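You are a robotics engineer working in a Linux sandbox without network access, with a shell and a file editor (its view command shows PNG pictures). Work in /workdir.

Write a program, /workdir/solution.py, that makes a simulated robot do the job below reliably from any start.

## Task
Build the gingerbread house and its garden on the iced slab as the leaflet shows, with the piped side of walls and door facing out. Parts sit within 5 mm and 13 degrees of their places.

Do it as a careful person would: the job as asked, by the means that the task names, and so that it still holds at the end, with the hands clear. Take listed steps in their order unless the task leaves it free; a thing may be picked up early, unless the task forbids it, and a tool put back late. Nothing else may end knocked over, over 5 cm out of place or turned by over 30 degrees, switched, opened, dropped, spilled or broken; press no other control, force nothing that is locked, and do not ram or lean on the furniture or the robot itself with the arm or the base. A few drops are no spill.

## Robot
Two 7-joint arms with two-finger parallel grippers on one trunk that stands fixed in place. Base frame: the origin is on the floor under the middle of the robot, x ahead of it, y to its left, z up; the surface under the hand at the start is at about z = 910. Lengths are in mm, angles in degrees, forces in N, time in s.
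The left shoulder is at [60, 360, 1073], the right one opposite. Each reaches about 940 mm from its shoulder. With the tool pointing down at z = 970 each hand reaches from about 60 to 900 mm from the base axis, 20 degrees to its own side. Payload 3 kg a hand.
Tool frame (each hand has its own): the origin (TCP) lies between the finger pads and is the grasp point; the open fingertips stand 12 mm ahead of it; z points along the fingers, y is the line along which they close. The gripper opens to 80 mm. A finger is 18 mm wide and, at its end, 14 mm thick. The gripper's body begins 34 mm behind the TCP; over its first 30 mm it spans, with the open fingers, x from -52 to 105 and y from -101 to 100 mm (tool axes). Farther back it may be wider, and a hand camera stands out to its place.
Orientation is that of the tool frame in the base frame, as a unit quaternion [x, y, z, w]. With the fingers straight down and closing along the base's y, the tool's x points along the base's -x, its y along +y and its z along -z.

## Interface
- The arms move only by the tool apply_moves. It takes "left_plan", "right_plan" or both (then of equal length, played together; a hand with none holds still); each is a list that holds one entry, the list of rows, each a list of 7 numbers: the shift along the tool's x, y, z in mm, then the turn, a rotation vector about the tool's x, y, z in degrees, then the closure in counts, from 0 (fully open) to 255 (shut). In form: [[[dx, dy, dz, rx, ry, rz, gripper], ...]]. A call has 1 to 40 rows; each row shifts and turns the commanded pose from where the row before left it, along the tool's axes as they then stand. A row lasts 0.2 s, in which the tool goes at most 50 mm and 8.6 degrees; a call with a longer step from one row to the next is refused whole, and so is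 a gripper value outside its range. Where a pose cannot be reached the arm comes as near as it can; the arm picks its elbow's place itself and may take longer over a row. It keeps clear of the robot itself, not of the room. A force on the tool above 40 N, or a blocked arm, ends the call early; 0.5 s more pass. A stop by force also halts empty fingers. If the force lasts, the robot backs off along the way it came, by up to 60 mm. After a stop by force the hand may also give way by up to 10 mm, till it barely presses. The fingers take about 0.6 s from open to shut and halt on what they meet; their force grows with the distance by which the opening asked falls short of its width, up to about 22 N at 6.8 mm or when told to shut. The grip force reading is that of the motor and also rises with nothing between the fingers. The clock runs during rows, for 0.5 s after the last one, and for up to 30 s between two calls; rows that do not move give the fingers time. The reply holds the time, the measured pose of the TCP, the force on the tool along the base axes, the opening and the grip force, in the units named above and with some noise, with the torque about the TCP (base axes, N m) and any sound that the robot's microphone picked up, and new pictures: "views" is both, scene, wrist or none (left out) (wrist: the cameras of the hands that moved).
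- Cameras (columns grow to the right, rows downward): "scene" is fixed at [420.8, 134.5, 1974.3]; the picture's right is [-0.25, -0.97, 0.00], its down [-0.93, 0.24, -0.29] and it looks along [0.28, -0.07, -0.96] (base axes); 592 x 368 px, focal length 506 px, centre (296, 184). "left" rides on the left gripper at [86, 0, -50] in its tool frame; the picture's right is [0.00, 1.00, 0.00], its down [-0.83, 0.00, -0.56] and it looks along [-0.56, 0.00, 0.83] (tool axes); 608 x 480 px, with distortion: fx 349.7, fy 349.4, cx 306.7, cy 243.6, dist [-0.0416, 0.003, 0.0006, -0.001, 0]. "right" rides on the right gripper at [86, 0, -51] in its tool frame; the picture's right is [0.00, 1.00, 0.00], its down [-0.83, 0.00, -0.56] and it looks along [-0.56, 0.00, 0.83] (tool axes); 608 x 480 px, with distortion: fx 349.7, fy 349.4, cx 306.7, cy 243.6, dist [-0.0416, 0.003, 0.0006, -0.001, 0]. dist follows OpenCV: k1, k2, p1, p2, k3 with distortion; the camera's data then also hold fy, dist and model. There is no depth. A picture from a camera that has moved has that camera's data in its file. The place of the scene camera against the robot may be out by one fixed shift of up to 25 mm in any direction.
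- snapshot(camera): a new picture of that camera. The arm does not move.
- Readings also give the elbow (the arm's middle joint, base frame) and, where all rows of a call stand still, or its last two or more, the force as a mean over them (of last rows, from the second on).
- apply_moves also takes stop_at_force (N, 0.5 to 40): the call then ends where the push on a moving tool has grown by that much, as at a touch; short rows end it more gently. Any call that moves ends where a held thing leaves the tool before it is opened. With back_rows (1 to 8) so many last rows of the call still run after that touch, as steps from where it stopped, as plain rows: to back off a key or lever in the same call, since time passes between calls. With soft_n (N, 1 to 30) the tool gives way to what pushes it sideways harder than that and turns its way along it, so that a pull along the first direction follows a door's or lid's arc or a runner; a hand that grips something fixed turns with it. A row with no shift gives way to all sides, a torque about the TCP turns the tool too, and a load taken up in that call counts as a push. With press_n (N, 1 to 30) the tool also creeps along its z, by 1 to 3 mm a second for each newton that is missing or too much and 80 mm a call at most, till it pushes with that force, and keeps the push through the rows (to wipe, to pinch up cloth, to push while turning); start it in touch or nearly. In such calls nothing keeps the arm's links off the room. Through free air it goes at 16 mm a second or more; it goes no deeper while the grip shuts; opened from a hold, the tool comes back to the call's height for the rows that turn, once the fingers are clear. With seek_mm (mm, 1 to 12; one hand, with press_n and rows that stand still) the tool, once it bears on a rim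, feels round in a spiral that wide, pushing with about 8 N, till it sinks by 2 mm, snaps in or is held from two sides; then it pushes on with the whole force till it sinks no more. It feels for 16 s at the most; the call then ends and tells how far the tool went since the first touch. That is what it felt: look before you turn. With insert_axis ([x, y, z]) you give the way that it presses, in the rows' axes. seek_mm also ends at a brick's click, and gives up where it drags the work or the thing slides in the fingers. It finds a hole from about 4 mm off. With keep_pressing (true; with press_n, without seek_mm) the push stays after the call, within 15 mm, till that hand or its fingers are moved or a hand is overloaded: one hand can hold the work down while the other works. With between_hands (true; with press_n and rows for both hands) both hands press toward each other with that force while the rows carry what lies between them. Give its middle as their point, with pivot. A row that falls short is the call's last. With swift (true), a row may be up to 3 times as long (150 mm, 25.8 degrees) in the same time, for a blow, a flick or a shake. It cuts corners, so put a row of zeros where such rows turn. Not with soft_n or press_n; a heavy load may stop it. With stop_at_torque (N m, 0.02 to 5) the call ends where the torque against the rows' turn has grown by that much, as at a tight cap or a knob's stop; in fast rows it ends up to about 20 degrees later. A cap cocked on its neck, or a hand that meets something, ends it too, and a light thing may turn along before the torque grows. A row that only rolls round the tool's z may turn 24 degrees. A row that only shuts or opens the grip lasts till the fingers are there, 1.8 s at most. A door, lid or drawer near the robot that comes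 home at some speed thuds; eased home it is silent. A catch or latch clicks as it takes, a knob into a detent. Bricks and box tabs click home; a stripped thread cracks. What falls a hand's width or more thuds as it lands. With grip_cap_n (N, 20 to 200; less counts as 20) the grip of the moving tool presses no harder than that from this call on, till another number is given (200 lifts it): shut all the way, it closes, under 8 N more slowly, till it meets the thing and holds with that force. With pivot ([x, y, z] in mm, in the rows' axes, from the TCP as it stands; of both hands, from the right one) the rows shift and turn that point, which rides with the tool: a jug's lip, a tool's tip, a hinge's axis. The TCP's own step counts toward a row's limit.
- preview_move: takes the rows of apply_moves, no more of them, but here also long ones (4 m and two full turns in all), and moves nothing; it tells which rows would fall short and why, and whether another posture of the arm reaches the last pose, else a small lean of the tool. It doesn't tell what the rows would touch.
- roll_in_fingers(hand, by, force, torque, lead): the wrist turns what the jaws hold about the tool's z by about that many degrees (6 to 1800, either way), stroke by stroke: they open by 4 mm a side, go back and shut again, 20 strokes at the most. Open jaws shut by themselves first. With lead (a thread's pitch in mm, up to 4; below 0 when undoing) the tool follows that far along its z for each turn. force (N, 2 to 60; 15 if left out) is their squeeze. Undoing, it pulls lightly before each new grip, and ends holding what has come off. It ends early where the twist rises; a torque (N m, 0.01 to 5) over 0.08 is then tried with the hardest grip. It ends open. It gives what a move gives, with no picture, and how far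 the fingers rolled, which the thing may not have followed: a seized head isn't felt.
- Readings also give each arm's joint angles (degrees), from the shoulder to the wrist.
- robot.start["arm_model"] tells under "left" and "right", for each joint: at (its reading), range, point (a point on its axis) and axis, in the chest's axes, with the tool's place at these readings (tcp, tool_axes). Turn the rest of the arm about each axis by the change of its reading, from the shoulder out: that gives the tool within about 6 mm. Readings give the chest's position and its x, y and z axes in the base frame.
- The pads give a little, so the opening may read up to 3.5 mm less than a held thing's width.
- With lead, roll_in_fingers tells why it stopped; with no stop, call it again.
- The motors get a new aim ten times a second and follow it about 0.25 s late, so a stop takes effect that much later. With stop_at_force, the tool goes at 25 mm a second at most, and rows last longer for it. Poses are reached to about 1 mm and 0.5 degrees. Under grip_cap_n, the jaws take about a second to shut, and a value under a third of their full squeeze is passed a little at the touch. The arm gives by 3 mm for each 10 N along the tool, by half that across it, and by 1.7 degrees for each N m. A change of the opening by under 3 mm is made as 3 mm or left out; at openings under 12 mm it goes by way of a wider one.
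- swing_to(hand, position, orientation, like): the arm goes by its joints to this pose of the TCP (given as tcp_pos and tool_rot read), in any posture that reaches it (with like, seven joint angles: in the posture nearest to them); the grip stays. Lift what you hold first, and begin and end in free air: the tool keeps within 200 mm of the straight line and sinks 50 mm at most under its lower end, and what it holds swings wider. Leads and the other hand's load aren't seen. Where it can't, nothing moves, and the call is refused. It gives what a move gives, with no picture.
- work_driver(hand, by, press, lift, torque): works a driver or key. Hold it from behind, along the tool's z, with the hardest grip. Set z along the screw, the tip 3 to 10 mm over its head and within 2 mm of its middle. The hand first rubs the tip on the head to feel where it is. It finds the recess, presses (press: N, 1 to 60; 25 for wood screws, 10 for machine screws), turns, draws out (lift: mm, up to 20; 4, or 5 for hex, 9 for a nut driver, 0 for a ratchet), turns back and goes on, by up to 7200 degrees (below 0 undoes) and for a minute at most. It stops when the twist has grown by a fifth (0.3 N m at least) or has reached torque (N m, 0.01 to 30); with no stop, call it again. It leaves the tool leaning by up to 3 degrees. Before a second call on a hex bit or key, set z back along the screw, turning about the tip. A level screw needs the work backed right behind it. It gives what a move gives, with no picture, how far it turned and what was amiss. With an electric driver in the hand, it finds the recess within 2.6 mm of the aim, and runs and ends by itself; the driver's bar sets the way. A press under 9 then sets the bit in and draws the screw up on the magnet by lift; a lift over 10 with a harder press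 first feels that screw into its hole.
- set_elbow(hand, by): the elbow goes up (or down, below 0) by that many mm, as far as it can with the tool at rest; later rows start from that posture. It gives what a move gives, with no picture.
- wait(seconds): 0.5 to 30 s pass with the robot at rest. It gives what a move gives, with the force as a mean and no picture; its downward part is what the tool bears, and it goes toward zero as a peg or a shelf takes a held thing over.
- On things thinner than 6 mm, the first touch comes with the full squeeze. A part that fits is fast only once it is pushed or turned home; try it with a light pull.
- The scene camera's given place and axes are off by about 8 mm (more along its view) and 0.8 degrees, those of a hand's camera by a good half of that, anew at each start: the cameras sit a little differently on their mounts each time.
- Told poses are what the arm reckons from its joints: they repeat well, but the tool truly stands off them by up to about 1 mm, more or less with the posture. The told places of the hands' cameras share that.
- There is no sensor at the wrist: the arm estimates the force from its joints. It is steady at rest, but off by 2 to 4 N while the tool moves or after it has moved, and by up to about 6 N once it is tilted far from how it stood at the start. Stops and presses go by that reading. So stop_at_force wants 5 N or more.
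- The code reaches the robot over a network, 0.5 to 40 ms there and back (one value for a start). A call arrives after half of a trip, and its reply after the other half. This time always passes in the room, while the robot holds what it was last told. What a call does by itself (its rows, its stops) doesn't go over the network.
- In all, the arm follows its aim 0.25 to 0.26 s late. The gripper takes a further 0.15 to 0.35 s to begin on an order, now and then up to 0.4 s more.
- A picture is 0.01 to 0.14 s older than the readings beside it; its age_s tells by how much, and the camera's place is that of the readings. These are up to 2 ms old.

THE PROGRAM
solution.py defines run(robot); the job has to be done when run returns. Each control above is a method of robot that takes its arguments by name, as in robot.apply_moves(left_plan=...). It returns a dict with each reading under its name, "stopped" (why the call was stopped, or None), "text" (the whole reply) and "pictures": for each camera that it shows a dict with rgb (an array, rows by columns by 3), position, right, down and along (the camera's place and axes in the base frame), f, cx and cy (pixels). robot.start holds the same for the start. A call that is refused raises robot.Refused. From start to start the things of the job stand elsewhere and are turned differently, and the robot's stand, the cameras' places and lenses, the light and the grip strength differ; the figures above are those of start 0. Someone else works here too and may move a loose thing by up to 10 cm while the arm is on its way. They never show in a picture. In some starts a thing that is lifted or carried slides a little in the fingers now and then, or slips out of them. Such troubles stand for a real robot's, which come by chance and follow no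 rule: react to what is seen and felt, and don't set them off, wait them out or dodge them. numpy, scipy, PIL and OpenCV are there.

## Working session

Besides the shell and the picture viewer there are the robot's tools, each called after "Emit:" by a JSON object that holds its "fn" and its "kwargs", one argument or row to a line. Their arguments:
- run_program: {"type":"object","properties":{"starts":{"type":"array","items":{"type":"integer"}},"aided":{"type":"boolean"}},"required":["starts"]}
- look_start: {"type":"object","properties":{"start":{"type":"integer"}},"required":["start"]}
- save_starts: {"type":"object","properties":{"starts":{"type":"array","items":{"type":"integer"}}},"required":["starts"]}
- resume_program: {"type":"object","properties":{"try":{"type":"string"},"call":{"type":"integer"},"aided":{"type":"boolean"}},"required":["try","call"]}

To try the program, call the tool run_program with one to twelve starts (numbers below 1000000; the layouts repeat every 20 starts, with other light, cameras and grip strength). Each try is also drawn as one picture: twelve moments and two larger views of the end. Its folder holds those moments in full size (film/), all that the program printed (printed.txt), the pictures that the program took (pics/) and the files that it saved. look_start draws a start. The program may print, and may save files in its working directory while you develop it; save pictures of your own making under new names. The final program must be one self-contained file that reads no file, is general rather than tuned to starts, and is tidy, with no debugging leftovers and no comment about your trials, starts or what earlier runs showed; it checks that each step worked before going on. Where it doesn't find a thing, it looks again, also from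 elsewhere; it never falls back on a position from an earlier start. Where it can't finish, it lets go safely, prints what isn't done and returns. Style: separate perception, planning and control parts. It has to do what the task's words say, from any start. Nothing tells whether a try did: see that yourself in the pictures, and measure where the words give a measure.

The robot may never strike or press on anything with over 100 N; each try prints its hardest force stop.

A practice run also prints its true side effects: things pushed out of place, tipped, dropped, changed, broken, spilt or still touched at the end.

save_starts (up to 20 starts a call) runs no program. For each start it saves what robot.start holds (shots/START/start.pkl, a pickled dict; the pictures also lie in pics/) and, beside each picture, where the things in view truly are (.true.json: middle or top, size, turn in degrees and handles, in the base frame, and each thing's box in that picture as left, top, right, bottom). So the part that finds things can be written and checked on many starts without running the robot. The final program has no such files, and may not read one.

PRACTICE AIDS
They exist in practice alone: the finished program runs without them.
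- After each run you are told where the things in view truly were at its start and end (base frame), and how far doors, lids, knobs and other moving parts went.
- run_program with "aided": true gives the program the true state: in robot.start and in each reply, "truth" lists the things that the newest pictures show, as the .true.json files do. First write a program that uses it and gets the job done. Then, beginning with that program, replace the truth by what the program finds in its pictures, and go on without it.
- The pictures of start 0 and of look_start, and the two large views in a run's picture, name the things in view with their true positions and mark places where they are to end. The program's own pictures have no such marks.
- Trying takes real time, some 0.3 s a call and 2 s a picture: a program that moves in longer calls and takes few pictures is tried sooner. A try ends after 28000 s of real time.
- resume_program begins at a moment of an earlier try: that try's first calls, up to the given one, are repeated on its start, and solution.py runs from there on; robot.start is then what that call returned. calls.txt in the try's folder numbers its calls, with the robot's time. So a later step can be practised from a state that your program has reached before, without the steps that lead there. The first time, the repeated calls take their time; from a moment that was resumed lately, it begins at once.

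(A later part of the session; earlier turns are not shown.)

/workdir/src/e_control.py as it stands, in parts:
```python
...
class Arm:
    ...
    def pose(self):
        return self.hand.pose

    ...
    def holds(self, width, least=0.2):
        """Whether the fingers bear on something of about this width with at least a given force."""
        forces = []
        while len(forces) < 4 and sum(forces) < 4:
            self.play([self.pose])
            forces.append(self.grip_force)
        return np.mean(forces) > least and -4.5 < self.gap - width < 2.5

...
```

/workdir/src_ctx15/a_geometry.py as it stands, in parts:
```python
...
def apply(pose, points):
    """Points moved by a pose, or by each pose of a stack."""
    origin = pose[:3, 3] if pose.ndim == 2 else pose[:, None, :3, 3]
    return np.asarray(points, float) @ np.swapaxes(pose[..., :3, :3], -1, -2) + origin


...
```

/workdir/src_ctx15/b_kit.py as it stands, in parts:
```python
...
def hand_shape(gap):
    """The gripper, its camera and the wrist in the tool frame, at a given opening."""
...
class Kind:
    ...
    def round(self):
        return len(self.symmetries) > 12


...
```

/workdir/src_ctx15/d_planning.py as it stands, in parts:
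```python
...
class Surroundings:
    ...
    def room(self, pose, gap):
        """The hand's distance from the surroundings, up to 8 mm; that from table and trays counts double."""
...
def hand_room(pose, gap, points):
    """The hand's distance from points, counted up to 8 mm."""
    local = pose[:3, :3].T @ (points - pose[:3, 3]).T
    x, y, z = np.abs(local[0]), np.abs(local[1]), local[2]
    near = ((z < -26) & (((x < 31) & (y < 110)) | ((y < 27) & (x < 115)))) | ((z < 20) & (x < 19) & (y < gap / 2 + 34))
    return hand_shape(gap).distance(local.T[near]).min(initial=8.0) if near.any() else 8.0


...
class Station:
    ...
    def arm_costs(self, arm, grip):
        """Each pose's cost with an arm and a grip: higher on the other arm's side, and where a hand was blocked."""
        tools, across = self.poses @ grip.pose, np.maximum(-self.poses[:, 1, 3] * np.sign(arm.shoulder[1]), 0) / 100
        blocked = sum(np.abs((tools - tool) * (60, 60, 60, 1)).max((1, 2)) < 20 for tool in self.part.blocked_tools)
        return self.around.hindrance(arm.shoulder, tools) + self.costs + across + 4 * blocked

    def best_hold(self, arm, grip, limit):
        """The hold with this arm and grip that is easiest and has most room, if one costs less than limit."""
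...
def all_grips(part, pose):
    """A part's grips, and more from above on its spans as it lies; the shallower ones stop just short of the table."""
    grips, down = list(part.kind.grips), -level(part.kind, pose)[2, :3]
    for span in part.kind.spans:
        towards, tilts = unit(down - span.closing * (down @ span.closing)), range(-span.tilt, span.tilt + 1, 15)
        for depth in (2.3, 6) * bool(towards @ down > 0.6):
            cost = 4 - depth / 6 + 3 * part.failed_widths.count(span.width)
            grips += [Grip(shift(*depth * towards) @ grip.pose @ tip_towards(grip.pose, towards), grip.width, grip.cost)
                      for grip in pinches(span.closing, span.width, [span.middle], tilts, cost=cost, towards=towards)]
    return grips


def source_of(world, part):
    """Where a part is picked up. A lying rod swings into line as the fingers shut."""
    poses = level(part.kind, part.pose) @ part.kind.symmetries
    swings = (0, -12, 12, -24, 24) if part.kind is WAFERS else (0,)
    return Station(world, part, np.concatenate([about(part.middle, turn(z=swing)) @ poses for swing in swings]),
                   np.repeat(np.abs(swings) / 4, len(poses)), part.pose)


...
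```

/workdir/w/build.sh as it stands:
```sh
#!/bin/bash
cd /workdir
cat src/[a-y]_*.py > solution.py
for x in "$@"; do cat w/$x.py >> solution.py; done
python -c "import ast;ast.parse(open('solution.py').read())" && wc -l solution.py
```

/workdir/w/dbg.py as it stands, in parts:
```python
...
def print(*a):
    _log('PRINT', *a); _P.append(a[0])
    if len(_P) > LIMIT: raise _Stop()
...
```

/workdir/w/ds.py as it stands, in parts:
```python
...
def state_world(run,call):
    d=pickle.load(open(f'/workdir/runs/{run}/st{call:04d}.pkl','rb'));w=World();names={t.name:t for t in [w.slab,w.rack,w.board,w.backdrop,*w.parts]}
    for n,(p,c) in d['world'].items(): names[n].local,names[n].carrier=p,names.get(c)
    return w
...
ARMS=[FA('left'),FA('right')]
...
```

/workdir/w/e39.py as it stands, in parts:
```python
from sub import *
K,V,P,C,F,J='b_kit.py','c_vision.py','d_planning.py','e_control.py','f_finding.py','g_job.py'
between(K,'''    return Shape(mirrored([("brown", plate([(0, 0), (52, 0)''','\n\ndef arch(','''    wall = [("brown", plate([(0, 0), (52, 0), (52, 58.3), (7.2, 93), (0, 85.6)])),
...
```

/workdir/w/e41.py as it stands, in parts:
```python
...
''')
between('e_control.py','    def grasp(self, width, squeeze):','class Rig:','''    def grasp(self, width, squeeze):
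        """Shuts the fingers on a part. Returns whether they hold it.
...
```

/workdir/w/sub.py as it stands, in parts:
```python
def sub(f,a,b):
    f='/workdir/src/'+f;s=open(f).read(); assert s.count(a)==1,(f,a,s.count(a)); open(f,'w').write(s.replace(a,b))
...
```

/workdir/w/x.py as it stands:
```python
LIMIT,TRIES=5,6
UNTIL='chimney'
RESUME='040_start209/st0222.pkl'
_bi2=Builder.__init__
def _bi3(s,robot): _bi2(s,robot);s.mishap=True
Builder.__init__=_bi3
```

```bash
cd /workdir && grep -v "  fit\|IN PLACE" runs/045_start209/log.txt | sed 's/recognise \(\[[0-9, ]*\]\) \([a-z ]*\) \([0-9.]*\) [0-9/ ]*/rec \2 \3 /' | cut -c1-230 | head -70
```

```text
[222 1s] ===== set in the right side wall
[226 2s]   rec right side wall 0.98 [677.52 417.56 949.22] x [ 1.    0.02 -0.01] z [ 0.01 -0.    1.  ] belief-truth [ 0.52  0.56 -0.78] size [75.0, 7.0, 56.0]
[244 10s]   rec star gable 0.00 [675.47  38.74 962.7 ] x [-0.99  0.07 -0.09] z [ 0.09 -0.04 -1.  ] belief-truth [-82.53   6.74  -3.3 ] size [126.0, 7.0, 93.0]
[252 20s]   rec star gable 0.00 [625.44 -14.83 919.5 ] x [-0. -0.  1.] z [0.97 0.26 0.  ] belief-truth [ 22.44   1.17 -11.5 ] size [126.0, 7.0, 93.0]
[252 43s]   rec star gable 0.97 [602.87 -15.95 930.86] x [-0.01 -0.    1.  ] z [-0.52 -0.86 -0.  ] belief-truth [-0.13  0.05 -0.14] size [126.0, 7.0, 93.0]
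[252 45s]   plan star gable | right g3.6 c3.7 gap80 at[  9.7  -50.06  33.  ] z[ 0.  0. -1.] | right g3.6 c1.3 gap80 at[  9.7  -50.06  33.  ] z[-0.52  0.68 -0.52] | left g0.2 c1.3 gap25 at[ 0.  0. 72.] z[ 0.18 -0.51 -0.84] | left g
[258 45s]   feel right short 0.7 [ 0.8 -0.4  3.3]
[261 45s]   opening right 0 61.5 18.1
[262 45s]   holds right False (66, 0.5) 61.4 17.0
[264 45s]   opening right 71 71.4 0.2
[266 45s] PRINT Setback (set in the right side wall): the fingers find no hold on it.
[266 45s] ===== set in the right side wall
[272 46s]   rec right side wall 0.98 [677.55 417.59 949.18] x [ 1.    0.03 -0.  ] z [0. 0. 1.] belief-truth [ 0.55  0.59 -0.82] size [75.0, 7.0, 56.0]
[294 59s]   rec star gable 0.94 [602.81 -13.7  931.29] x [0.   0.02 1.  ] z [-0.52 -0.85  0.02] belief-truth [-0.19  0.3   0.29] size [126.0, 7.0, 93.0]
[294 60s]   plan star gable NONE
[294 61s]   plan star gable NONE
[294 62s]   plan star gable NONE
[294 71s]   SHOVE star gable right [602.57 -14.1  946.83] [ 0.  0. -1.] [-29.37  -6.11   0.  ] 3
[298 71s]   opening right 0 0.0 23.0
[300 71s]    TEXT ["stopped in row 9 (right hand): the force on the tool changed by as much as was asked; the commanded pose now lies on the row's line, as far along as the tool got"]
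[300 71s]   feel right short 3.5 [ 0.4 -1.7  1.7]
[301 71s]   feel right short 0.5 [ 2.4 -2.3  1. ]
[302 71s]   feel right short 0.2 [ 2.3 -2.3  1. ]
[312 80s]   rec star gable 0.93 [598.17 -14.27 931.48] x [0.01 0.02 1.  ] z [-0.52 -0.85  0.02] belief-truth [ 0.17 -0.27  0.48] size [126.0, 7.0, 93.0]
[312 81s]   plan star gable NONE
[312 83s]   plan star gable NONE
[312 84s]   plan star gable NONE
[312 93s]   SHOVE star gable right [597.92 -14.67 947.01] [ 0.  0. -1.] [-17.86  -9.01   0.  ] 3
[316 93s]   opening right 0 0.0 23.0
[318 93s]   feel right short 3.4 [-1.3 -2.3  7. ]
[319 93s]   feel right short 0.8 [4.6 1.5 4.9]
[320 93s]   feel right short 0.0 [4.4 1.3 5.2]
[330 102s]   rec star gable 0.94 [583.01 -22.22 931.29] x [0.01 0.02 1.  ] z [-0.53 -0.85  0.02] belief-truth [ 0.01 -0.22  0.29] size [126.0, 7.0, 93.0]
[330 103s]   plan star gable NONE
[330 104s]   plan star gable NONE
[330 105s]   plan star gable NONE
[330 113s]   SHOVE star gable NONE
[330 113s] PRINT Setback (set in the right side wall): no hand can take it as it lies.
[330 113s] ===== set in the right side wall
[334 114s]   rec right side wall 0.97 [677.55 417.51 949.21] x [ 1.    0.03 -0.  ] z [0. 0. 1.] belief-truth [ 0.55  0.51 -0.79] size [75.0, 7.0, 56.0]
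[354 126s]   rec star gable 0.93 [582.91 -22.37 931.38] x [0.01 0.02 1.  ] z [-0.53 -0.85  0.02] belief-truth [-0.09 -0.37  0.38] size [126.0, 7.0, 93.0]
[354 127s]   plan star gable NONE
[354 128s]   plan star gable NONE
[354 129s]   plan star gable NONE
[354 136s]   SHOVE star gable NONE
[354 136s] PRINT Setback (set in the right side wall): no hand can take it as it lies.
[354 136s] ===== set in the right side wall
[358 137s]   rec right side wall 1.00 [677.53 417.51 949.22] x [ 1.    0.02 -0.01] z [ 0.01 -0.    1.  ] belief-truth [ 0.53  0.51 -0.78] size [75.0, 7.0, 56.0]
[378 148s]   rec star gable 0.94 [582.97 -22.39 931.34] x [0.01 0.02 1.  ] z [-0.53 -0.85  0.02] belief-truth [-0.03 -0.39  0.34] size [126.0, 7.0, 93.0]
[378 149s]   plan star gable NONE
[378 150s]   plan star gable NONE
[378 151s]   plan star gable NONE
[378 159s]   SHOVE star gable NONE
[378 159s] PRINT Setback (set in the right side wall): no hand can take it as it lies.
[378 159s] ===== set in the right side wall
[384 160s]   rec right side wall 0.99 [677.5  417.61 948.91] x [ 1.    0.02 -0.01] z [ 0.01 -0.    1.  ] belief-truth [ 0.5   0.61 -1.09] size [75.0, 7.0, 56.0]
[404 172s]   rec star gable 0.94 [582.96 -22.25 931.25] x [0.   0.01 1.  ] z [-0.53 -0.85  0.01] belief-truth [-0.04 -0.25  0.25] size [126.0, 7.0, 93.0]
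[404 173s]   plan star gable NONE
[404 174s]   plan star gable NONE
[404 175s]   plan star gable NONE
[404 184s]   SHOVE star gable NONE
[404 184s] PRINT Setback (set in the right side wall): no hand can take it as it lies.
[404 184s] ===== set in the right side wall
[408 185s]   rec right side wall 0.97 [677.46 417.52 948.99] x [ 1.    0.03 -0.  ] z [0. 0. 1.] belief-truth [ 0.46  0.52 -1.01] size [75.0, 7.0, 56.0]
[428 197s]   rec star gable 0.94 [583.1  -22.51 931.35] x [0.   0.02 1.  ] z [-0.53 -0.85  0.02] belief-truth [ 0.1  -0.51  0.35] size [126.0, 7.0, 93.0]
[428 198s]   plan star gable NONE
[428 199s]   plan star gable NONE
[428 200s]   plan star gable NONE
[428 208s]   SHOVE star gable NONE
[428 208s] PRINT Setback (set in the right side wall): no hand can take it as it lies.
```

```bash
cd /workdir && grep -h -E "opening (left|right) 0 (5[5-9]|6[0-9])" runs/0[1-4]*/log.txt | awk '{print $6}' | sort -n | tr '\n' ' '; ls runs/045_start209 | grep "^st" | tr '\n' ' '; cd w; cat > t56.py <<'E'
from ds import *
w=state_world('045_start209',330);p=w.parts[1]
print(p.pose)
src=source_of(w,p)
G=[g for g in all_grips(p,p.pose) if g.width>50]
for g in G:
    t=p.pose@g.pose
    if t[2,2]>-.95: continue
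    c=apply(t,hand_shape(80).corners)
    print(g.pose[:3,3],t[:3,2],round(g.cost,1),[src.arm_costs(a,g).min().round(1) for a in ARMS],'low',(c[:,2].min()-928).round(1),'room',round(src.around.room(t,66),1),round(src.around.room(t,80),1),'own',round(hand_room(t,80,apply(p.pose,p.shape.cloud)),1),[bool(src.best_hold(a,g,16)) for a in ARMS])
E
python3 t56.py
```

```text
55.6 55.9 57.1 57.1 57.2 57.3 57.3 57.3 57.6 57.6 57.7 57.7 57.7 57.8 57.8 57.8 57.8 57.8 57.9 57.9 57.9 57.9 57.9 57.9 57.9 57.9 58.0 58.0 58.0 58.0 58.0 58.1 58.1 58.1 58.2 58.2 58.3 61.5 67.3 st0222.pkl st0266.pkl st0330.pkl st0354.pkl st0378.pkl st0404.pkl [[  0.01  -0.85  -0.53 607.52]
 [  0.02   0.53  -0.85  17.29]
 [  1.    -0.     0.02 930.53]
 [  0.     0.     0.     1.  ]]
[ 11.64 -44.46  33.  ] [-0.23  0.12 -0.97] 3.8 [np.float64(0.3), np.float64(0.2)] low 0.1 room 0.4 0.2 own 0.8 [False, False]
[ 11.64 -44.46  33.  ] [-0.23  0.12 -0.97] 3.8 [np.float64(0.0), np.float64(0.2)] low 0.1 room 0.4 0.2 own 0.8 [False, False]
[  9.7  -50.04  33.  ] [-0.01 -0.01 -1.  ] 3.6 [np.float64(0.3), np.float64(0.2)] low 0.1 room 0.4 0.2 own 4.3 [False, False]
[  9.7  -50.04  33.  ] [-0.01 -0.01 -1.  ] 3.6 [np.float64(0.0), np.float64(0.2)] low 0.1 room 0.4 0.2 own 4.3 [False, False]
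[ 11.6  -55.63  33.  ] [ 0.21 -0.15 -0.97] 3.8 [np.float64(0.2), np.float64(0.2)] low 0.1 room 0.4 0.2 own 7.0 [False, False]
[ 11.6  -55.63  33.  ] [ 0.21 -0.15 -0.97] 3.8 [np.float64(0.0), np.float64(0.2)] low 0.1 room 0.4 0.2 own 7.0 [False, False]
[  7.94 -44.44  33.  ] [-0.23  0.12 -0.97] 3.2 [np.float64(0.3), np.float64(0.2)] low -3.6 room -7.0 -7.2 own 0.7 [False, False]
[  7.94 -44.44  33.  ] [-0.23  0.12 -0.97] 3.2 [np.float64(0.0), np.float64(0.2)] low -3.6 room -7.0 -7.2 own 0.7 [False, False]
[  6.   -50.02  33.  ] [-0.01 -0.01 -1.  ] 3.0 [np.float64(0.3), np.float64(0.2)] low -3.6 room -7.0 -7.2 own 4.3 [False, False]
[  6.   -50.02  33.  ] [-0.01 -0.01 -1.  ] 3.0 [np.float64(0.0), np.float64(0.2)] low -3.6 room -7.0 -7.2 own 4.3 [False, False]
[  7.9  -55.62  33.  ] [ 0.21 -0.15 -0.97] 3.2 [np.float64(0.2), np.float64(0.2)] low -3.6 room -7.0 -7.2 own 6.8 [False, False]
[  7.9  -55.62  33.  ] [ 0.21 -0.15 -0.97] 3.2 [np.float64(0.0), np.float64(0.2)] low -3.6 room -7.0 -7.2 own 6.8 [False, False]
[11.64 55.54 33.  ] [-0.23  0.12 -0.97] 3.8 [np.float64(0.3), np.float64(0.2)] low -0.3 room -0.3 -0.6 own 7.0 [False, False]
[11.64 55.54 33.  ] [-0.23  0.12 -0.97] 3.8 [np.float64(0.0), np.float64(0.2)] low -0.3 room -0.3 -0.6 own 7.0 [False, False]
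[ 9.7  49.96 33.  ] [-0.01 -0.01 -1.  ] 3.6 [np.float64(0.3), np.float64(0.2)] low -0.3 room -0.3 -0.6 own 4.3 [False, False]
[ 9.7  49.96 33.  ] [-0.01 -0.01 -1.  ] 3.6 [np.float64(0.0), np.float64(0.2)] low -0.3 room -0.3 -0.6 own 4.3 [False, False]
[11.6  44.37 33.  ] [ 0.21 -0.15 -0.97] 3.8 [np.float64(0.6), np.float64(0.2)] low -0.3 room -0.3 -0.6 own 0.8 [False, False]
[11.6  44.37 33.  ] [ 0.21 -0.15 -0.97] 3.8 [np.float64(0.3), np.float64(0.4)] low -0.3 room -0.3 -0.6 own 0.8 [False, False]
[ 7.94 55.56 33.  ] [-0.23  0.12 -0.97] 3.2 [np.float64(0.3), np.float64(0.2)] low -4.0 room -7.7 -8.0 own 6.7 [False, False]
[ 7.94 55.56 33.  ] [-0.23  0.12 -0.97] 3.2 [np.float64(0.0), np.float64(0.2)] low -4.0 room -7.7 -8.0 own 6.7 [False, False]
[ 6.   49.98 33.  ] [-0.01 -0.01 -1.  ] 3.0 [np.float64(0.3), np.float64(0.2)] low -4.0 room -7.7 -8.0 own 4.3 [False, False]
[ 6.   49.98 33.  ] [-0.01 -0.01 -1.  ] 3.0 [np.float64(0.0), np.float64(0.2)] low -4.0 room -7.7 -8.0 own 4.3 [False, False]
[ 7.9  44.38 33.  ] [ 0.21 -0.15 -0.97] 3.2 [np.float64(0.6), np.float64(0.2)] low -4.0 room -7.7 -8.0 own 0.8 [False, False]
[ 7.9  44.38 33.  ] [ 0.21 -0.15 -0.97] 3.2 [np.float64(0.4), np.float64(0.4)] low -4.0 room -7.7 -8.0 own 0.8 [False, False]
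```

```bash
cd /workdir/w && cat > e42.py <<'E'
from sub import *
sub('e_control.py','return np.mean(forces) > least and -4.5 < self.gap - width < 2.5','return np.mean(forces) > least and abs(self.gap + 1 - width) < 3.5 + width / 30')
sub('d_planning.py','''        for depth in (2.3, 6) * bool(towards @ down > 0.6):
            cost = 4 - depth / 6 + 3 * part.failed_widths.count(span.width)
''','''        for depth, cost in ((6, 3), (2.3, 3.6), (0.8, 6.5)) * bool(towards @ down > 0.6):
            cost += 3 * part.failed_widths.count(span.width)
''')
E
python3 e42.py; cd ..; w/build.sh dbg x
```

```text
2648 solution.py
```

Emit:
{"fn": "resume_program", "kwargs": {
  "try": "039_start209",
  "call": 259,
  "aided": true
}}

```text
start 209: the program ran to its end; ended at 710 s after 147 calls; force stops 0; side effects: none; picture: runs/046_start209/film.png
truly, at the start (base frame, mm): iced cake slab middle [689.0, 32.0, 919.0], turned -94.0 degrees; plain gable wall middle [812.0, 423.0, 968.0], turned -88.0 degrees; star gable wall middle [767.0, 421.0, 968.0], turned -88.0 degrees; gingerbread side wall middle [722.0, 419.0, 950.0], turned -88.0 degrees; gingerbread roof panel middle [755.0, -191.0, 944.0], turned -87.0 degrees; gingerbread fence middle [632.0, 416.0, 941.0], turned -88.0 degrees; peppermint stick middle [646.0, -191.0, 953.0], turned -87.0 degrees; gingerbread side wall middle [677.0, 418.0, 950.0], turned -88.0 degrees; gingerbread roof panel middle [759.0, -275.0, 944.0], turned -87.0 degrees; gingerbread fence middle [587.0, 415.0, 941.0], turned -88.0 degrees; peppermint stick middle [649.0, -241.0, 953.0], turned -87.0 degrees; wafer roll middle [743.0, -372.0, 933.0], turned -169.0 degrees; chocolate door middle [666.0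, 282.0, 947.0], turned -88.0 degrees; gingerbread chimney middle [655.0, -371.0, 977.0], turned -87.0 degrees; green tree biscuit middle [816.0, 288.0, 956.0], turned -88.0 degrees; white tree biscuit middle [741.0, 285.0, 961.0], turned -88.0 degrees
truly, at the end (base frame, mm): iced cake slab middle [672.0, 36.0, 919.0], turned -93.0 degrees; plain gable wall middle [759.0, 32.0, 966.0], turned 87.0 degrees; star gable wall middle [675.0, 35.0, 966.0], turned -93.0 degrees; gingerbread side wall middle [721.0, 79.0, 948.0], turned 177.0 degrees; gingerbread roof panel middle [755.0, -191.0, 944.0], turned -87.0 degrees; gingerbread fence middle [632.0, 416.0, 941.0], turned -88.0 degrees; peppermint stick middle [646.0, -191.0, 953.0], turned -87.0 degrees; gingerbread side wall middle [715.0, -13.0, 948.0], turned -3.0 degrees; gingerbread roof panel middle [759.0, -275.0, 944.0], turned -87.0 degrees; gingerbread fence middle [587.0, 415.0, 941.0], turned -88.0 degrees; peppermint stick middle [649.0, -241.0, 953.0], turned -87.0 degrees; wafer roll middle [743.0, -372.0, 933.0], turned -169.0 degrees; chocolate door middle [667.0, 282.0, 947.0], turned -88.0 degrees; gingerbread chimney middle [655.0, -371.0, 977.0], turned -87.0 degrees; green tree biscuit middle [817.0, 288.0, 956.0], turned -88.0 degrees; white tree biscuit middle [742.0, 285.0, 961.0], turned -88.0 degrees
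0 prints; []
```

```bash
cd /workdir && cp -r src src_ctx16a && w/build.sh dbg nat && cat w/sum.sh w/chk.py
```

```text
2643 solution.py
#!/bin/bash
# sum.sh run : steps with trouble
grep -E "PRINT|IN PLACE.*False|END|DROP|slid|heard|Trace|Error" /workdir/runs/$1/log.txt | sed 's/ size .*//; s/  */ /g' | cut -c1-${W:-200}
"chk.py RUN... | chk.py -f file-with-'truly, at the end'-lines : place and facing of all parts against the slab"
from ds import *
import re
NAME={'plain gable':'plain gable wall','star gable':'star gable wall','side wall':'gingerbread side wall','roof':'gingerbread roof panel','fence':'gingerbread fence','stick':'peppermint stick','wafer':'wafer roll','door':'chocolate door','chimney':'gingerbread chimney','green tree':'green tree biscuit','white tree':'white tree biscuit','red':'red gumdrop','green gum':'green gumdrop','yellow':'yellow gumdrop'}
def check(label,T):
    s=[t for t in T if 'slab' in t['name']][0];S0=shift(*s['centre'])@turn(z=s['yaw']+90)@shift(44.5,0,9)
    P=World().parts;rows=[];miss=[]
    for p in P:
        nm=[v for k,v in NAME.items() if k in p.name][0];want=apply(S0@p.seat,p.shape.middle)
        C=[t for t in T if t['name']==nm]
        t=min(C,key=lambda t:np.linalg.norm(t['centre']-want)) if C else None
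        twin=sum(q.kind is p.kind for q in P)
        if t is None or (len(C)<twin and np.linalg.norm(t['centre']-want)>20): miss.append(p.name);continue
        per=360/len(p.kind.symmetries) if not p.kind.round else 180 if 'wafer' in p.name else 1e-9
        y=heading((S0@p.seat)[:3,2 if 'wafer' in p.name else 0])-90
        rows.append((p.name,t['centre']-want,(t['yaw']-y+per/2)%per-per/2,want))
    # the slab's turn is told to a degree only
    D=np.array([r[1] for r in rows]);d=np.linalg.norm(D,axis=1);a=np.abs([r[2] for r in rows])
    print(label,'OK ' if d.max()<5 and a.max()<13 else 'BAD',f'worst {d.max():.1f} mm ({rows[d.argmax()][0]}), {a.max():.0f} deg ({rows[a.argmax()][0]}); not listed:',miss)
    for r,x,y in zip(rows,d,a):
        if x>3.5 or y>8: print('    ',r[0],r[1],f'{r[2]:.0f}')
if sys.argv[1]=='-f':
    for k,l in enumerate(open(sys.argv[2])):
        T=[dict(name=n.strip(),centre=np.array(c.split(','),float),yaw=float(y)) for n,c,y in re.findall(r'([a-z ]+?) (?:middle )?\[([^\]]+)\],? (?:turned )?(-?[\d.]+)',l)]
        if T: check(l.split()[0],T)
else:
    for run in sys.argv[1:]:
        r=Run(run);T=[]
        for n in sorted(r.d)[::-1][:7]:
            X=r.raw(n)['truth'];X=X['things'] if isinstance(X,dict) else X
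            for t in X:
                if 'centre' in t and not any(u['name']==t['name'] and np.linalg.norm(np.subtract(u['centre'],t['centre']))<15 for u in T): T.append(t)
        check(run,T)
```

Emit:
{"fn": "run_program", "kwargs": {
  "starts": [161,170,191,172,173,174],
  "aided": true
}}

```text
start 161: the program ran to its end; ended at 1640 s after 1033 calls; force stops 0; side effects: none; picture: runs/047_start161/film.png
truly, at the start (base frame, mm): iced cake slab middle [700.0, -65.0, 919.0], turned -90.0 degrees; plain gable wall middle [784.0, 295.0, 968.0], turned -94.0 degrees; star gable wall middle [739.0, 298.0, 968.0], turned -94.0 degrees; gingerbread side wall middle [694.0, 301.0, 950.0], turned -94.0 degrees; gingerbread roof panel middle [763.0, -286.0, 944.0], turned -92.0 degrees; gingerbread fence middle [604.0, 308.0, 941.0], turned -94.0 degrees; peppermint stick middle [655.0, -278.0, 953.0], turned -92.0 degrees; gingerbread side wall middle [649.0, 305.0, 950.0], turned -94.0 degrees; gingerbread roof panel middle [760.0, -371.0, 944.0], turned -92.0 degrees; gingerbread fence middle [560.0, 311.0, 941.0], turned -94.0 degrees; peppermint stick middle [654.0, -328.0, 953.0], turned -92.0 degrees; wafer roll middle [544.0, -202.0, 917.0], turned -94.0 degrees; chocolate door middle [625.0, 171.0, 947.0], turned -94.0 degrees; gingerbread chimney middle [650.0, -458.0, 977.0], turned -92.0 degrees; green tree biscuit middle [775.0, 161.0, 956.0], turned -94.0 degrees; white tree biscuit middle [700.0, 166.0, 961.0], turned -94.0 degrees
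truly, at the end (base frame, mm): iced cake slab middle [693.0, -43.0, 919.0], turned -90.0 degrees; plain gable wall middle [779.0, -43.0, 966.0], turned 90.0 degrees; star gable wall middle [695.0, -43.0, 966.0], turned -90.0 degrees; gingerbread roof panel middle [736.0, -3.0, 1003.0], turned 90.0 degrees; gingerbread fence middle [589.0, 31.0, 939.0], turned 90.0 degrees; peppermint stick middle [589.0, -17.0, 951.0], turned 41.0 degrees; gingerbread side wall middle [737.0, -90.0, 948.0], turned 0.0 degrees; gingerbread roof panel middle [738.0, -83.0, 1003.0], turned 90.0 degrees; gingerbread fence middle [589.0, -118.0, 939.0], turned -90.0 degrees; peppermint stick middle [589.0, -69.0, 951.0], turned -22.0 degrees; wafer roll middle [738.0, -43.0, 1014.0], turned 90.0 degrees; chocolate door middle [684.0, -44.0, 945.0], turned -90.0 degrees; gingerbread chimney middle [747.0, -129.0, 975.0], turned -90.0 degrees; green tree biscuit middle [657.0, 50.0, 954.0], turned -90.0 degrees; white tree biscuit middle [657.0, 51.0, 959.0], turned 0.0 degrees; red gumdrop middle [641.0, -83.0, 932.0], turned 155.0 degrees
1 prints; ['The house and its garden stand.']

start 170: the program ran to its end; ended at 1828 s after 1149 calls; force stops 0; side effects: none; picture: runs/047_start170/film.png
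truly, at the start (base frame, mm): iced cake slab middle [787.0, 28.0, 919.0], turned -93.0 degrees; plain gable wall middle [831.0, 401.0, 968.0], turned -85.0 degrees; star gable wall middle [786.0, 397.0, 968.0], turned -85.0 degrees; gingerbread side wall middle [742.0, 393.0, 950.0], turned -85.0 degrees; gingerbread roof panel middle [825.0, -180.0, 944.0], turned -90.0 degrees; gingerbread fence middle [652.0, 385.0, 941.0], turned -85.0 degrees; peppermint stick middle [717.0, -175.0, 953.0], turned -90.0 degrees; gingerbread side wall middle [697.0, 389.0, 950.0], turned -85.0 degrees; gingerbread roof panel middle [825.0, -265.0, 944.0], turned -90.0 degrees; gingerbread fence middle [607.0, 380.0, 941.0], turned -85.0 degrees; peppermint stick middle [717.0, -225.0, 953.0], turned -90.0 degrees; wafer roll middle [573.0, -404.0, 916.0], turned 17.0 degrees; chocolate door middle [694.0, 253.0, 947.0], turned -85.0 degrees; gingerbread chimney middle [717.0, -355.0, 977.0], turned -90.0 degrees; green tree biscuit middle [844.0, 267.0, 956.0], turned -85.0 degrees; white tree biscuit middle [769.0, 260.0, 961.0], turned -85.0 degrees
truly, at the end (base frame, mm): iced cake slab middle [775.0, 31.0, 919.0], turned -90.0 degrees; plain gable wall middle [861.0, 31.0, 966.0], turned 89.0 degrees; star gable wall middle [777.0, 32.0, 966.0], turned -91.0 degrees; gingerbread roof panel middle [819.0, 71.0, 1003.0], turned -91.0 degrees; gingerbread fence middle [671.0, 106.0, 939.0], turned 89.0 degrees; peppermint stick middle [671.0, 58.0, 951.0], turned 86.0 degrees; gingerbread side wall middle [818.0, -16.0, 948.0], turned -1.0 degrees; gingerbread roof panel middle [819.0, -8.0, 1003.0], turned -91.0 degrees; gingerbread fence middle [670.0, -42.0, 939.0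], turned -91.0 degrees; peppermint stick middle [671.0, 6.0, 951.0], turned 3.0 degrees; wafer roll middle [819.0, 31.0, 1014.0], turned 89.0 degrees; chocolate door middle [766.0, 32.0, 945.0], turned -91.0 degrees; gingerbread chimney middle [828.0, -55.0, 975.0], turned -90.0 degrees; green tree biscuit middle [740.0, 125.0, 954.0], turned -90.0 degrees; white tree biscuit middle [740.0, 125.0, 959.0], turned -1.0 degrees; red gumdrop middle [722.0, -8.0, 932.0], turned 30.0 degrees
1 prints; ['The house and its garden stand.']

start 191: the program ran to its end; ended at 1797 s after 1119 calls; force stops 0; side effects: none; picture: runs/047_start191/film.png
truly, at the start (base frame, mm): iced cake slab middle [672.0, 137.0, 919.0], turned -90.0 degrees; plain gable wall middle [799.0, 525.0, 968.0], turned -91.0 degrees; star gable wall middle [754.0, 526.0, 968.0], turned -91.0 degrees; gingerbread side wall middle [709.0, 528.0, 950.0], turned -91.0 degrees; gingerbread roof panel middle [764.0, -89.0, 944.0], turned -93.0 degrees; gingerbread fence middle [619.0, 530.0, 941.0], turned -91.0 degrees; peppermint stick middle [656.0, -78.0, 953.0], turned -93.0 degrees; gingerbread side wall middle [664.0, 529.0, 950.0], turned -91.0 degrees; gingerbread roof panel middle [760.0, -174.0, 944.0], turned -93.0 degrees; gingerbread fence middle [574.0, 531.0, 941.0], turned -91.0 degrees; peppermint stick middle [654.0, -128.0, 953.0], turned -93.0 degrees; wafer roll middle [698.0, 19.0, 934.0], turned 93.0 degrees; chocolate door middle [645.0, 394.0, 947.0], turned -91.0 degrees; gingerbread chimney middle [647.0, -258.0, 977.0], turned -93.0 degrees; green tree biscuit middle [795.0, 390.0, 956.0], turned -91.0 degrees; white tree biscuit middle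 [720.0, 392.0, 961.0], turned -91.0 degrees
truly, at the end (base frame, mm): iced cake slab middle [672.0, 137.0, 919.0], turned -90.0 degrees; plain gable wall middle [758.0, 137.0, 966.0], turned 90.0 degrees; star gable wall middle [675.0, 137.0, 966.0], turned -90.0 degrees; gingerbread side wall middle [717.0, 183.0, 948.0], turned -180.0 degrees; gingerbread roof panel middle [716.0, 177.0, 1003.0], turned -90.0 degrees; gingerbread fence middle [568.0, 211.0, 939.0], turned -90.0 degrees; peppermint stick middle [568.0, 164.0, 951.0], turned -52.0 degrees; gingerbread side wall middle [716.0, 91.0, 948.0], turned -1.0 degrees; gingerbread roof panel middle [717.0, 97.0, 1003.0], turned 90.0 degrees; gingerbread fence middle [568.0, 64.0, 939.0], turned -90.0 degrees; peppermint stick middle [567.0, 111.0, 951.0], turned -94.0 degrees; wafer roll middle [716.0, 137.0, 1014.0], turned -90.0 degrees; chocolate door middle [664.0, 137.0, 945.0], turned -90.0 degrees; gingerbread chimney middle [727.0, 52.0, 975.0], turned 90.0 degrees; green tree biscuit middle [637.0, 231.0, 954.0], turned -89.0 degrees; white tree biscuit middle [637.0, 231.0, 959.0], turned 0.0 degrees
5 prints; ['The house and its garden stand.']

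start 172: the program ran to its end; ended at 2163 s after 1234 calls; force stops 0; side effects: none; picture: runs/047_start172/film.png
truly, at the start (base frame, mm): iced cake slab middle [752.0, -18.0, 919.0], turned -94.0 degrees; plain gable wall middle [842.0, 372.0, 968.0], turned -93.0 degrees; star gable wall middle [797.0, 374.0, 968.0], turned -93.0 degrees; gingerbread side wall middle [752.0, 377.0, 950.0], turned -93.0 degrees; gingerbread roof panel middle [825.0, -230.0, 944.0], turned -90.0 degrees; gingerbread fence middle [662.0, 382.0, 941.0], turned -93.0 degrees; peppermint stick middle [717.0, -225.0, 953.0], turned -90.0 degrees; gingerbread side wall middle [707.0, 379.0, 950.0], turned -93.0 degrees; gingerbread roof panel middle [825.0, -315.0, 944.0], turned -90.0 degrees; gingerbread fence middle [617.0, 384.0, 941.0], turned -93.0 degrees; peppermint stick middle [717.0, -275.0, 953.0], turned -90.0 degrees; wafer roll middle [706.0, -497.0, 916.0], turned -96.0 degrees; chocolate door middle [685.0, 245.0, 947.0], turned -93.0 degrees; gingerbread chimney middle [717.0, -405.0, 977.0], turned -90.0 degrees; green tree biscuit middle [834.0, 237.0, 956.0], turned -93.0 degrees; white tree biscuit middle [760.0, 241.0, 961.0], turned -93.0 degrees
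truly, at the end (base frame, mm): iced cake slab middle [742.0, 5.0, 919.0], turned -94.0 degrees; plain gable wall middle [828.0, -2.0, 966.0], turned 86.0 degrees; star gable wall middle [744.0, 4.0, 966.0], turned -94.0 degrees; gingerbread roof panel middle [788.0, 41.0, 1003.0], turned -94.0 degrees; gingerbread fence middle [643.0, 87.0, 939.0], turned 85.0 degrees; peppermint stick middle [640.0, 38.0, 951.0], turned 82.0 degrees; gingerbread side wall middle [781.0, -44.0, 948.0], turned -5.0 degrees; gingerbread roof panel middle [783.0, -39.0, 1003.0], turned -94.0 degrees; gingerbread fence middle [632.0, -61.0, 939.0], turned -95.0 degrees; peppermint stick middle [636.0, -14.0, 951.0], turned 22.0 degrees; wafer roll middle [786.0, 1.0, 1014.0], turned -94.0 degrees; chocolate door middle [733.0, 5.0, 945.0], turned -94.0 degrees; gingerbread chimney middle [789.0, -85.0, 975.0], turned 176.0 degrees; green tree biscuit middle [713.0, 101.0, 954.0], turned -94.0 degrees; white tree biscuit middle [713.0, 100.0, 959.0], turned -4.0 degrees; red gumdrop middle [687.0, -32.0, 932.0], turned -167.0 degrees
3 prints; ['The house and its garden stand.']

start 173: the program ran to its end; ended at 1604 s after 1061 calls; force stops 0; side effects: none; picture: runs/047_start173/film.png
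truly, at the start (base frame, mm): iced cake slab middle [743.0, 97.0, 919.0], turned -91.0 degrees; plain gable wall middle [819.0, 472.0, 968.0], turned -83.0 degrees; star gable wall middle [774.0, 467.0, 968.0], turned -83.0 degrees; gingerbread side wall middle [729.0, 462.0, 950.0], turned -83.0 degrees; gingerbread roof panel middle [834.0, -116.0, 944.0], turned -87.0 degrees; gingerbread fence middle [640.0, 451.0, 941.0], turned -83.0 degrees; peppermint stick middle [725.0, -117.0, 953.0], turned -87.0 degrees; gingerbread side wall middle [685.0, 457.0, 950.0], turned -83.0 degrees; gingerbread roof panel middle [838.0, -201.0, 944.0], turned -87.0 degrees; gingerbread fence middle [595.0, 446.0, 941.0], turned -83.0 degrees; peppermint stick middle [728.0, -167.0, 953.0], turned -87.0 degrees; wafer roll middle [901.0, -323.0, 928.0], turned 143.0 degrees; chocolate door middle [686.0, 321.0, 947.0], turned -83.0 degrees; gingerbread chimney middle [734.0, -297.0, 977.0], turned -87.0 degrees; green tree biscuit middle [835.0, 338.0, 956.0], turned -83.0 degrees; white tree biscuit middle [760.0, 330.0, 961.0], turned -83.0 degrees
truly, at the end (base frame, mm): iced cake slab middle [729.0, 102.0, 919.0], turned -89.0 degrees; plain gable wall middle [815.0, 102.0, 966.0], turned 90.0 degrees; star gable wall middle [732.0, 101.0, 966.0], turned -89.0 degrees; gingerbread side wall middle [773.0, 148.0, 948.0], turned -179.0 degrees; gingerbread roof panel middle [773.0, 141.0, 1003.0], turned -89.0 degrees; gingerbread fence middle [624.0, 174.0, 939.0], turned 91.0 degrees; peppermint stick middle [624.0, 126.0, 951.0], turned 42.0 degrees; gingerbread side wall middle [774.0, 56.0, 948.0], turned 1.0 degrees; gingerbread roof panel middle [774.0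, 62.0, 1003.0], turned -89.0 degrees; gingerbread fence middle [626.0, 27.0, 939.0], turned -90.0 degrees; peppermint stick middle [625.0, 74.0, 951.0], turned -18.0 degrees; wafer roll middle [773.0, 101.0, 1014.0], turned 91.0 degrees; chocolate door middle [721.0, 101.0, 945.0], turned -89.0 degrees; gingerbread chimney middle [785.0, 16.0, 975.0], turned 1.0 degrees; green tree biscuit middle [693.0, 195.0, 954.0], turned -89.0 degrees; white tree biscuit middle [693.0, 195.0, 959.0], turned 1.0 degrees
1 prints; ['The house and its garden stand.']

start 174: the program ran to its end; ended at 2449 s after 1423 calls; force stops 0; side effects: ginger ridge on the floor; picture: runs/047_start174/film.png
truly, at the start (base frame, mm): iced cake slab middle [725.0, 27.0, 919.0], turned -94.0 degrees; plain gable wall middle [788.0, 430.0, 968.0], turned -85.0 degrees; star gable wall middle [744.0, 426.0, 968.0], turned -85.0 degrees; gingerbread side wall middle [699.0, 422.0, 950.0], turned -85.0 degrees; gingerbread roof panel middle [764.0, -187.0, 944.0], turned -88.0 degrees; gingerbread fence middle [609.0, 415.0, 941.0], turned -85.0 degrees; peppermint stick middle [655.0, -185.0, 953.0], turned -88.0 degrees; gingerbread side wall middle [654.0, 419.0, 950.0], turned -85.0 degrees; gingerbread roof panel middle [766.0, -272.0, 944.0], turned -88.0 degrees; gingerbread fence middle [564.0, 412.0, 941.0], turned -85.0 degrees; peppermint stick middle [657.0, -235.0, 953.0], turned -88.0 degrees; wafer roll middle [692.0, -462.0, 916.0], turned -26.0 degrees; chocolate door middle [650.0, 283.0, 947.0], turned -85.0 degrees; gingerbread chimney middle [661.0, -365.0, 977.0], turned -88.0 degrees; green tree biscuit middle [799.0, 295.0, 956.0], turned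 -85.0 degrees; white tree biscuit middle [724.0, 289.0, 961.0], turned -85.0 degrees
truly, at the end (base frame, mm): iced cake slab middle [712.0, 35.0, 919.0], turned -94.0 degrees; plain gable wall middle [799.0, 29.0, 966.0], turned 86.0 degrees; star gable wall middle [715.0, 34.0, 966.0], turned -94.0 degrees; gingerbread side wall middle [760.0, 78.0, 948.0], turned 177.0 degrees; gingerbread roof panel middle [759.0, 71.0, 1003.0], turned -93.0 degrees; gingerbread fence middle [613.0, 115.0, 939.0], turned -94.0 degrees; peppermint stick middle [610.0, 67.0, 951.0], turned 45.0 degrees; gingerbread side wall middle [754.0, -14.0, 948.0], turned -4.0 degrees; gingerbread roof panel middle [754.0, -8.0, 1003.0], turned -93.0 degrees; gingerbread fence middle [604.0, -32.0, 939.0], turned 86.0 degrees; peppermint stick middle [607.0, 16.0, 951.0], turned 13.0 degrees; wafer roll middle [606.0, -554.0, 7.0], turned -138.0 degrees; chocolate door middle [704.0, 35.0, 945.0], turned -93.0 degrees; gingerbread chimney middle [761.0, -54.0, 975.0], turned 177.0 degrees; green tree biscuit middle [684.0, 131.0, 954.0], turned -94.0 degrees; white tree biscuit middle [683.0, 131.0, 959.0], turned -4.0 degrees
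8 prints; FAILED ['The house and its garden stand.']
```

```bash
cd /workdir; for r in 161 170 191 172 173 174; do echo "-- $r"; W=170 w/sum.sh 047_start$r | grep -v slid; done; cd w; python3 chk.py 047_start161 047_start170 047_start191 047_start172 047_start173 | cut -c1-200; grep -h "opening.* 1[12]\.[0-9]* " ../runs/047_*/log.txt | awk '{printf "%s>%s/%s ", $5+0,$6,$7}'
```

```text
-- 161
[1033 359s] PRINT The house and its garden stand.
[1033 359s] END 1639.7
-- 170
[1149 322s] PRINT The house and its garden stand.
[1149 322s] END 1827.5
-- 191
[137 85s] PRINT Setback (ready the yellow gumdrop): it is no longer where it was.
[147 89s] PRINT Setback (ready the yellow gumdrop): it is no longer where it was.
[205 101s] PRINT Setback (lowering the plain gable): the left hand has lost its hold.
[206 101s] PRINT Setback (set in the plain gable): it slipped out of the fingers.
[1119 322s] PRINT The house and its garden stand.
[1119 322s] END 1797.1
-- 172
[492 125s] PRINT Setback (set in the wafer roll): it is no longer where it was.
[668 288s] PRINT Setback (set in the wafer roll): no hand can take it to its place.
[1234 493s] PRINT The house and its garden stand.
[1234 493s] END 2162.8
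-- 173
[1061 258s] PRINT The house and its garden stand.
[1061 258s] END 1603.7
-- 174
[548 134s] PRINT Setback (set in the wafer roll): it slipped out of the fingers.
[550 134s] TEXT ['heard: thud']
[552 134s] TEXT ['heard: thud']
[627 172s] PRINT Setback (set in the wafer roll): it is nowhere to be seen.
[713 226s] PRINT Setback (set in the wafer roll): it is nowhere to be seen.
[797 279s] PRINT Setback (set in the wafer roll): it is nowhere to be seen.
[883 332s] PRINT Setback (set in the wafer roll): it is nowhere to be seen.
[967 384s] PRINT Setback (set in the wafer roll): it is nowhere to be seen.
[967 384s] PRINT FAILED set in the wafer roll
[1423 480s] PRINT The house and its garden stand.
[1423 480s] END 2449.5
047_start161 OK  worst 1.6 mm (left roof panel), 0 deg (left stick); not listed: ['red gumdrop', 'green gumdrop', 'yellow gumdrop']
047_start170 OK  worst 1.8 mm (right side wall), 1 deg (plain gable); not listed: ['red gumdrop', 'green gumdrop', 'yellow gumdrop']
047_start191 OK  worst 1.2 mm (chimney), 1 deg (right side wall); not listed: ['red gumdrop', 'green gumdrop', 'yellow gumdrop']
047_start172 OK  worst 2.2 mm (right side wall), 1 deg (right side wall); not listed: ['red gumdrop', 'green gumdrop', 'yellow gumdrop']
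047_start173 OK  worst 2.0 mm (wafer roll), 1 deg (plain gable); not listed: ['red gumdrop', 'green gumdrop', 'yellow gumdrop']
12.6>12.8/0.8 12.3>12.0/1.2 12>12.4/0.0 12>12.4/0.2 12>11.6/0.0 12>11.6/0.2 12.6>12.4/0.2 12>12.0/0.1 12>11.6/0.1 12>11.6/0.0 10.6>11.0/0.1 12>11.5/0.1 12>11.5/0.0 12>11.8/0.1 12>11.8/0.1 12.6>12.9/0.2 12.3>12.2/1.7 12>11.5/0.3 12>12.6/0.1 12>11.8/0.0 12>11.9/0.2 12>11.6/0.1 12>11.6/0.1 12>11.8/0.1 12.6>13.0/0.1 12.3>12.4/1.1 12>11.6/0.0 12>11.6/0.2 12>11.8/0.1 12>12.2/0.1 12>11.5/0.0 12>11.8/0.0 12>11.8/0.2 12.6>12.8/0.0 12.3>12.4/0.5 12>11.8/0.1 12>11.8/0.2 12>11.8/0.1 12>11.4/0.0 12>11.8/0.1 12>11.8/0.1 12>11.8/0.1 12.6>12.5/0.3 12>11.8/0.0 12>12.2/0.1 12>11.8/0.0 12.6>12.5/0.5 12>11.5/0.1 12>11.5/0.1 12>12.2/0.2 12>11.7/0.1 12.6>12.8/0.4 12.3>12.2/1.5 12>12.5/0.1 12>11.8/0.0 12>11.7/0.0 10.6>11.0/0.0 
```

```bash
cd /workdir; ls; ls src; wc -l src/*.py; ls runs | tail -20
```

```text
log.txt
moves.txt
pics
runs
shots
solution.py
src
src_ctx11
src_ctx12
src_ctx13
src_ctx15
src_ctx16a
src_ctx3
src_ctx4
src_ctx6
src_ctx8
start0
w
a_geometry.py
b_kit.py
c_vision.py
d_planning.py
e_control.py
f_finding.py
g_job.py
   227 src/a_geometry.py
   309 src/b_kit.py
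   357 src/c_vision.py
   581 src/d_planning.py
   284 src/e_control.py
   341 src/f_finding.py
   417 src/g_job.py
  2516 total
039_start203
039_start204
039_start205
039_start206
039_start207
039_start208
039_start209
040_start209
041_start201
042_start201
043_start201
044_start201
045_start209
046_start209
047_start161
047_start170
047_start172
047_start173
047_start174
047_start191
```

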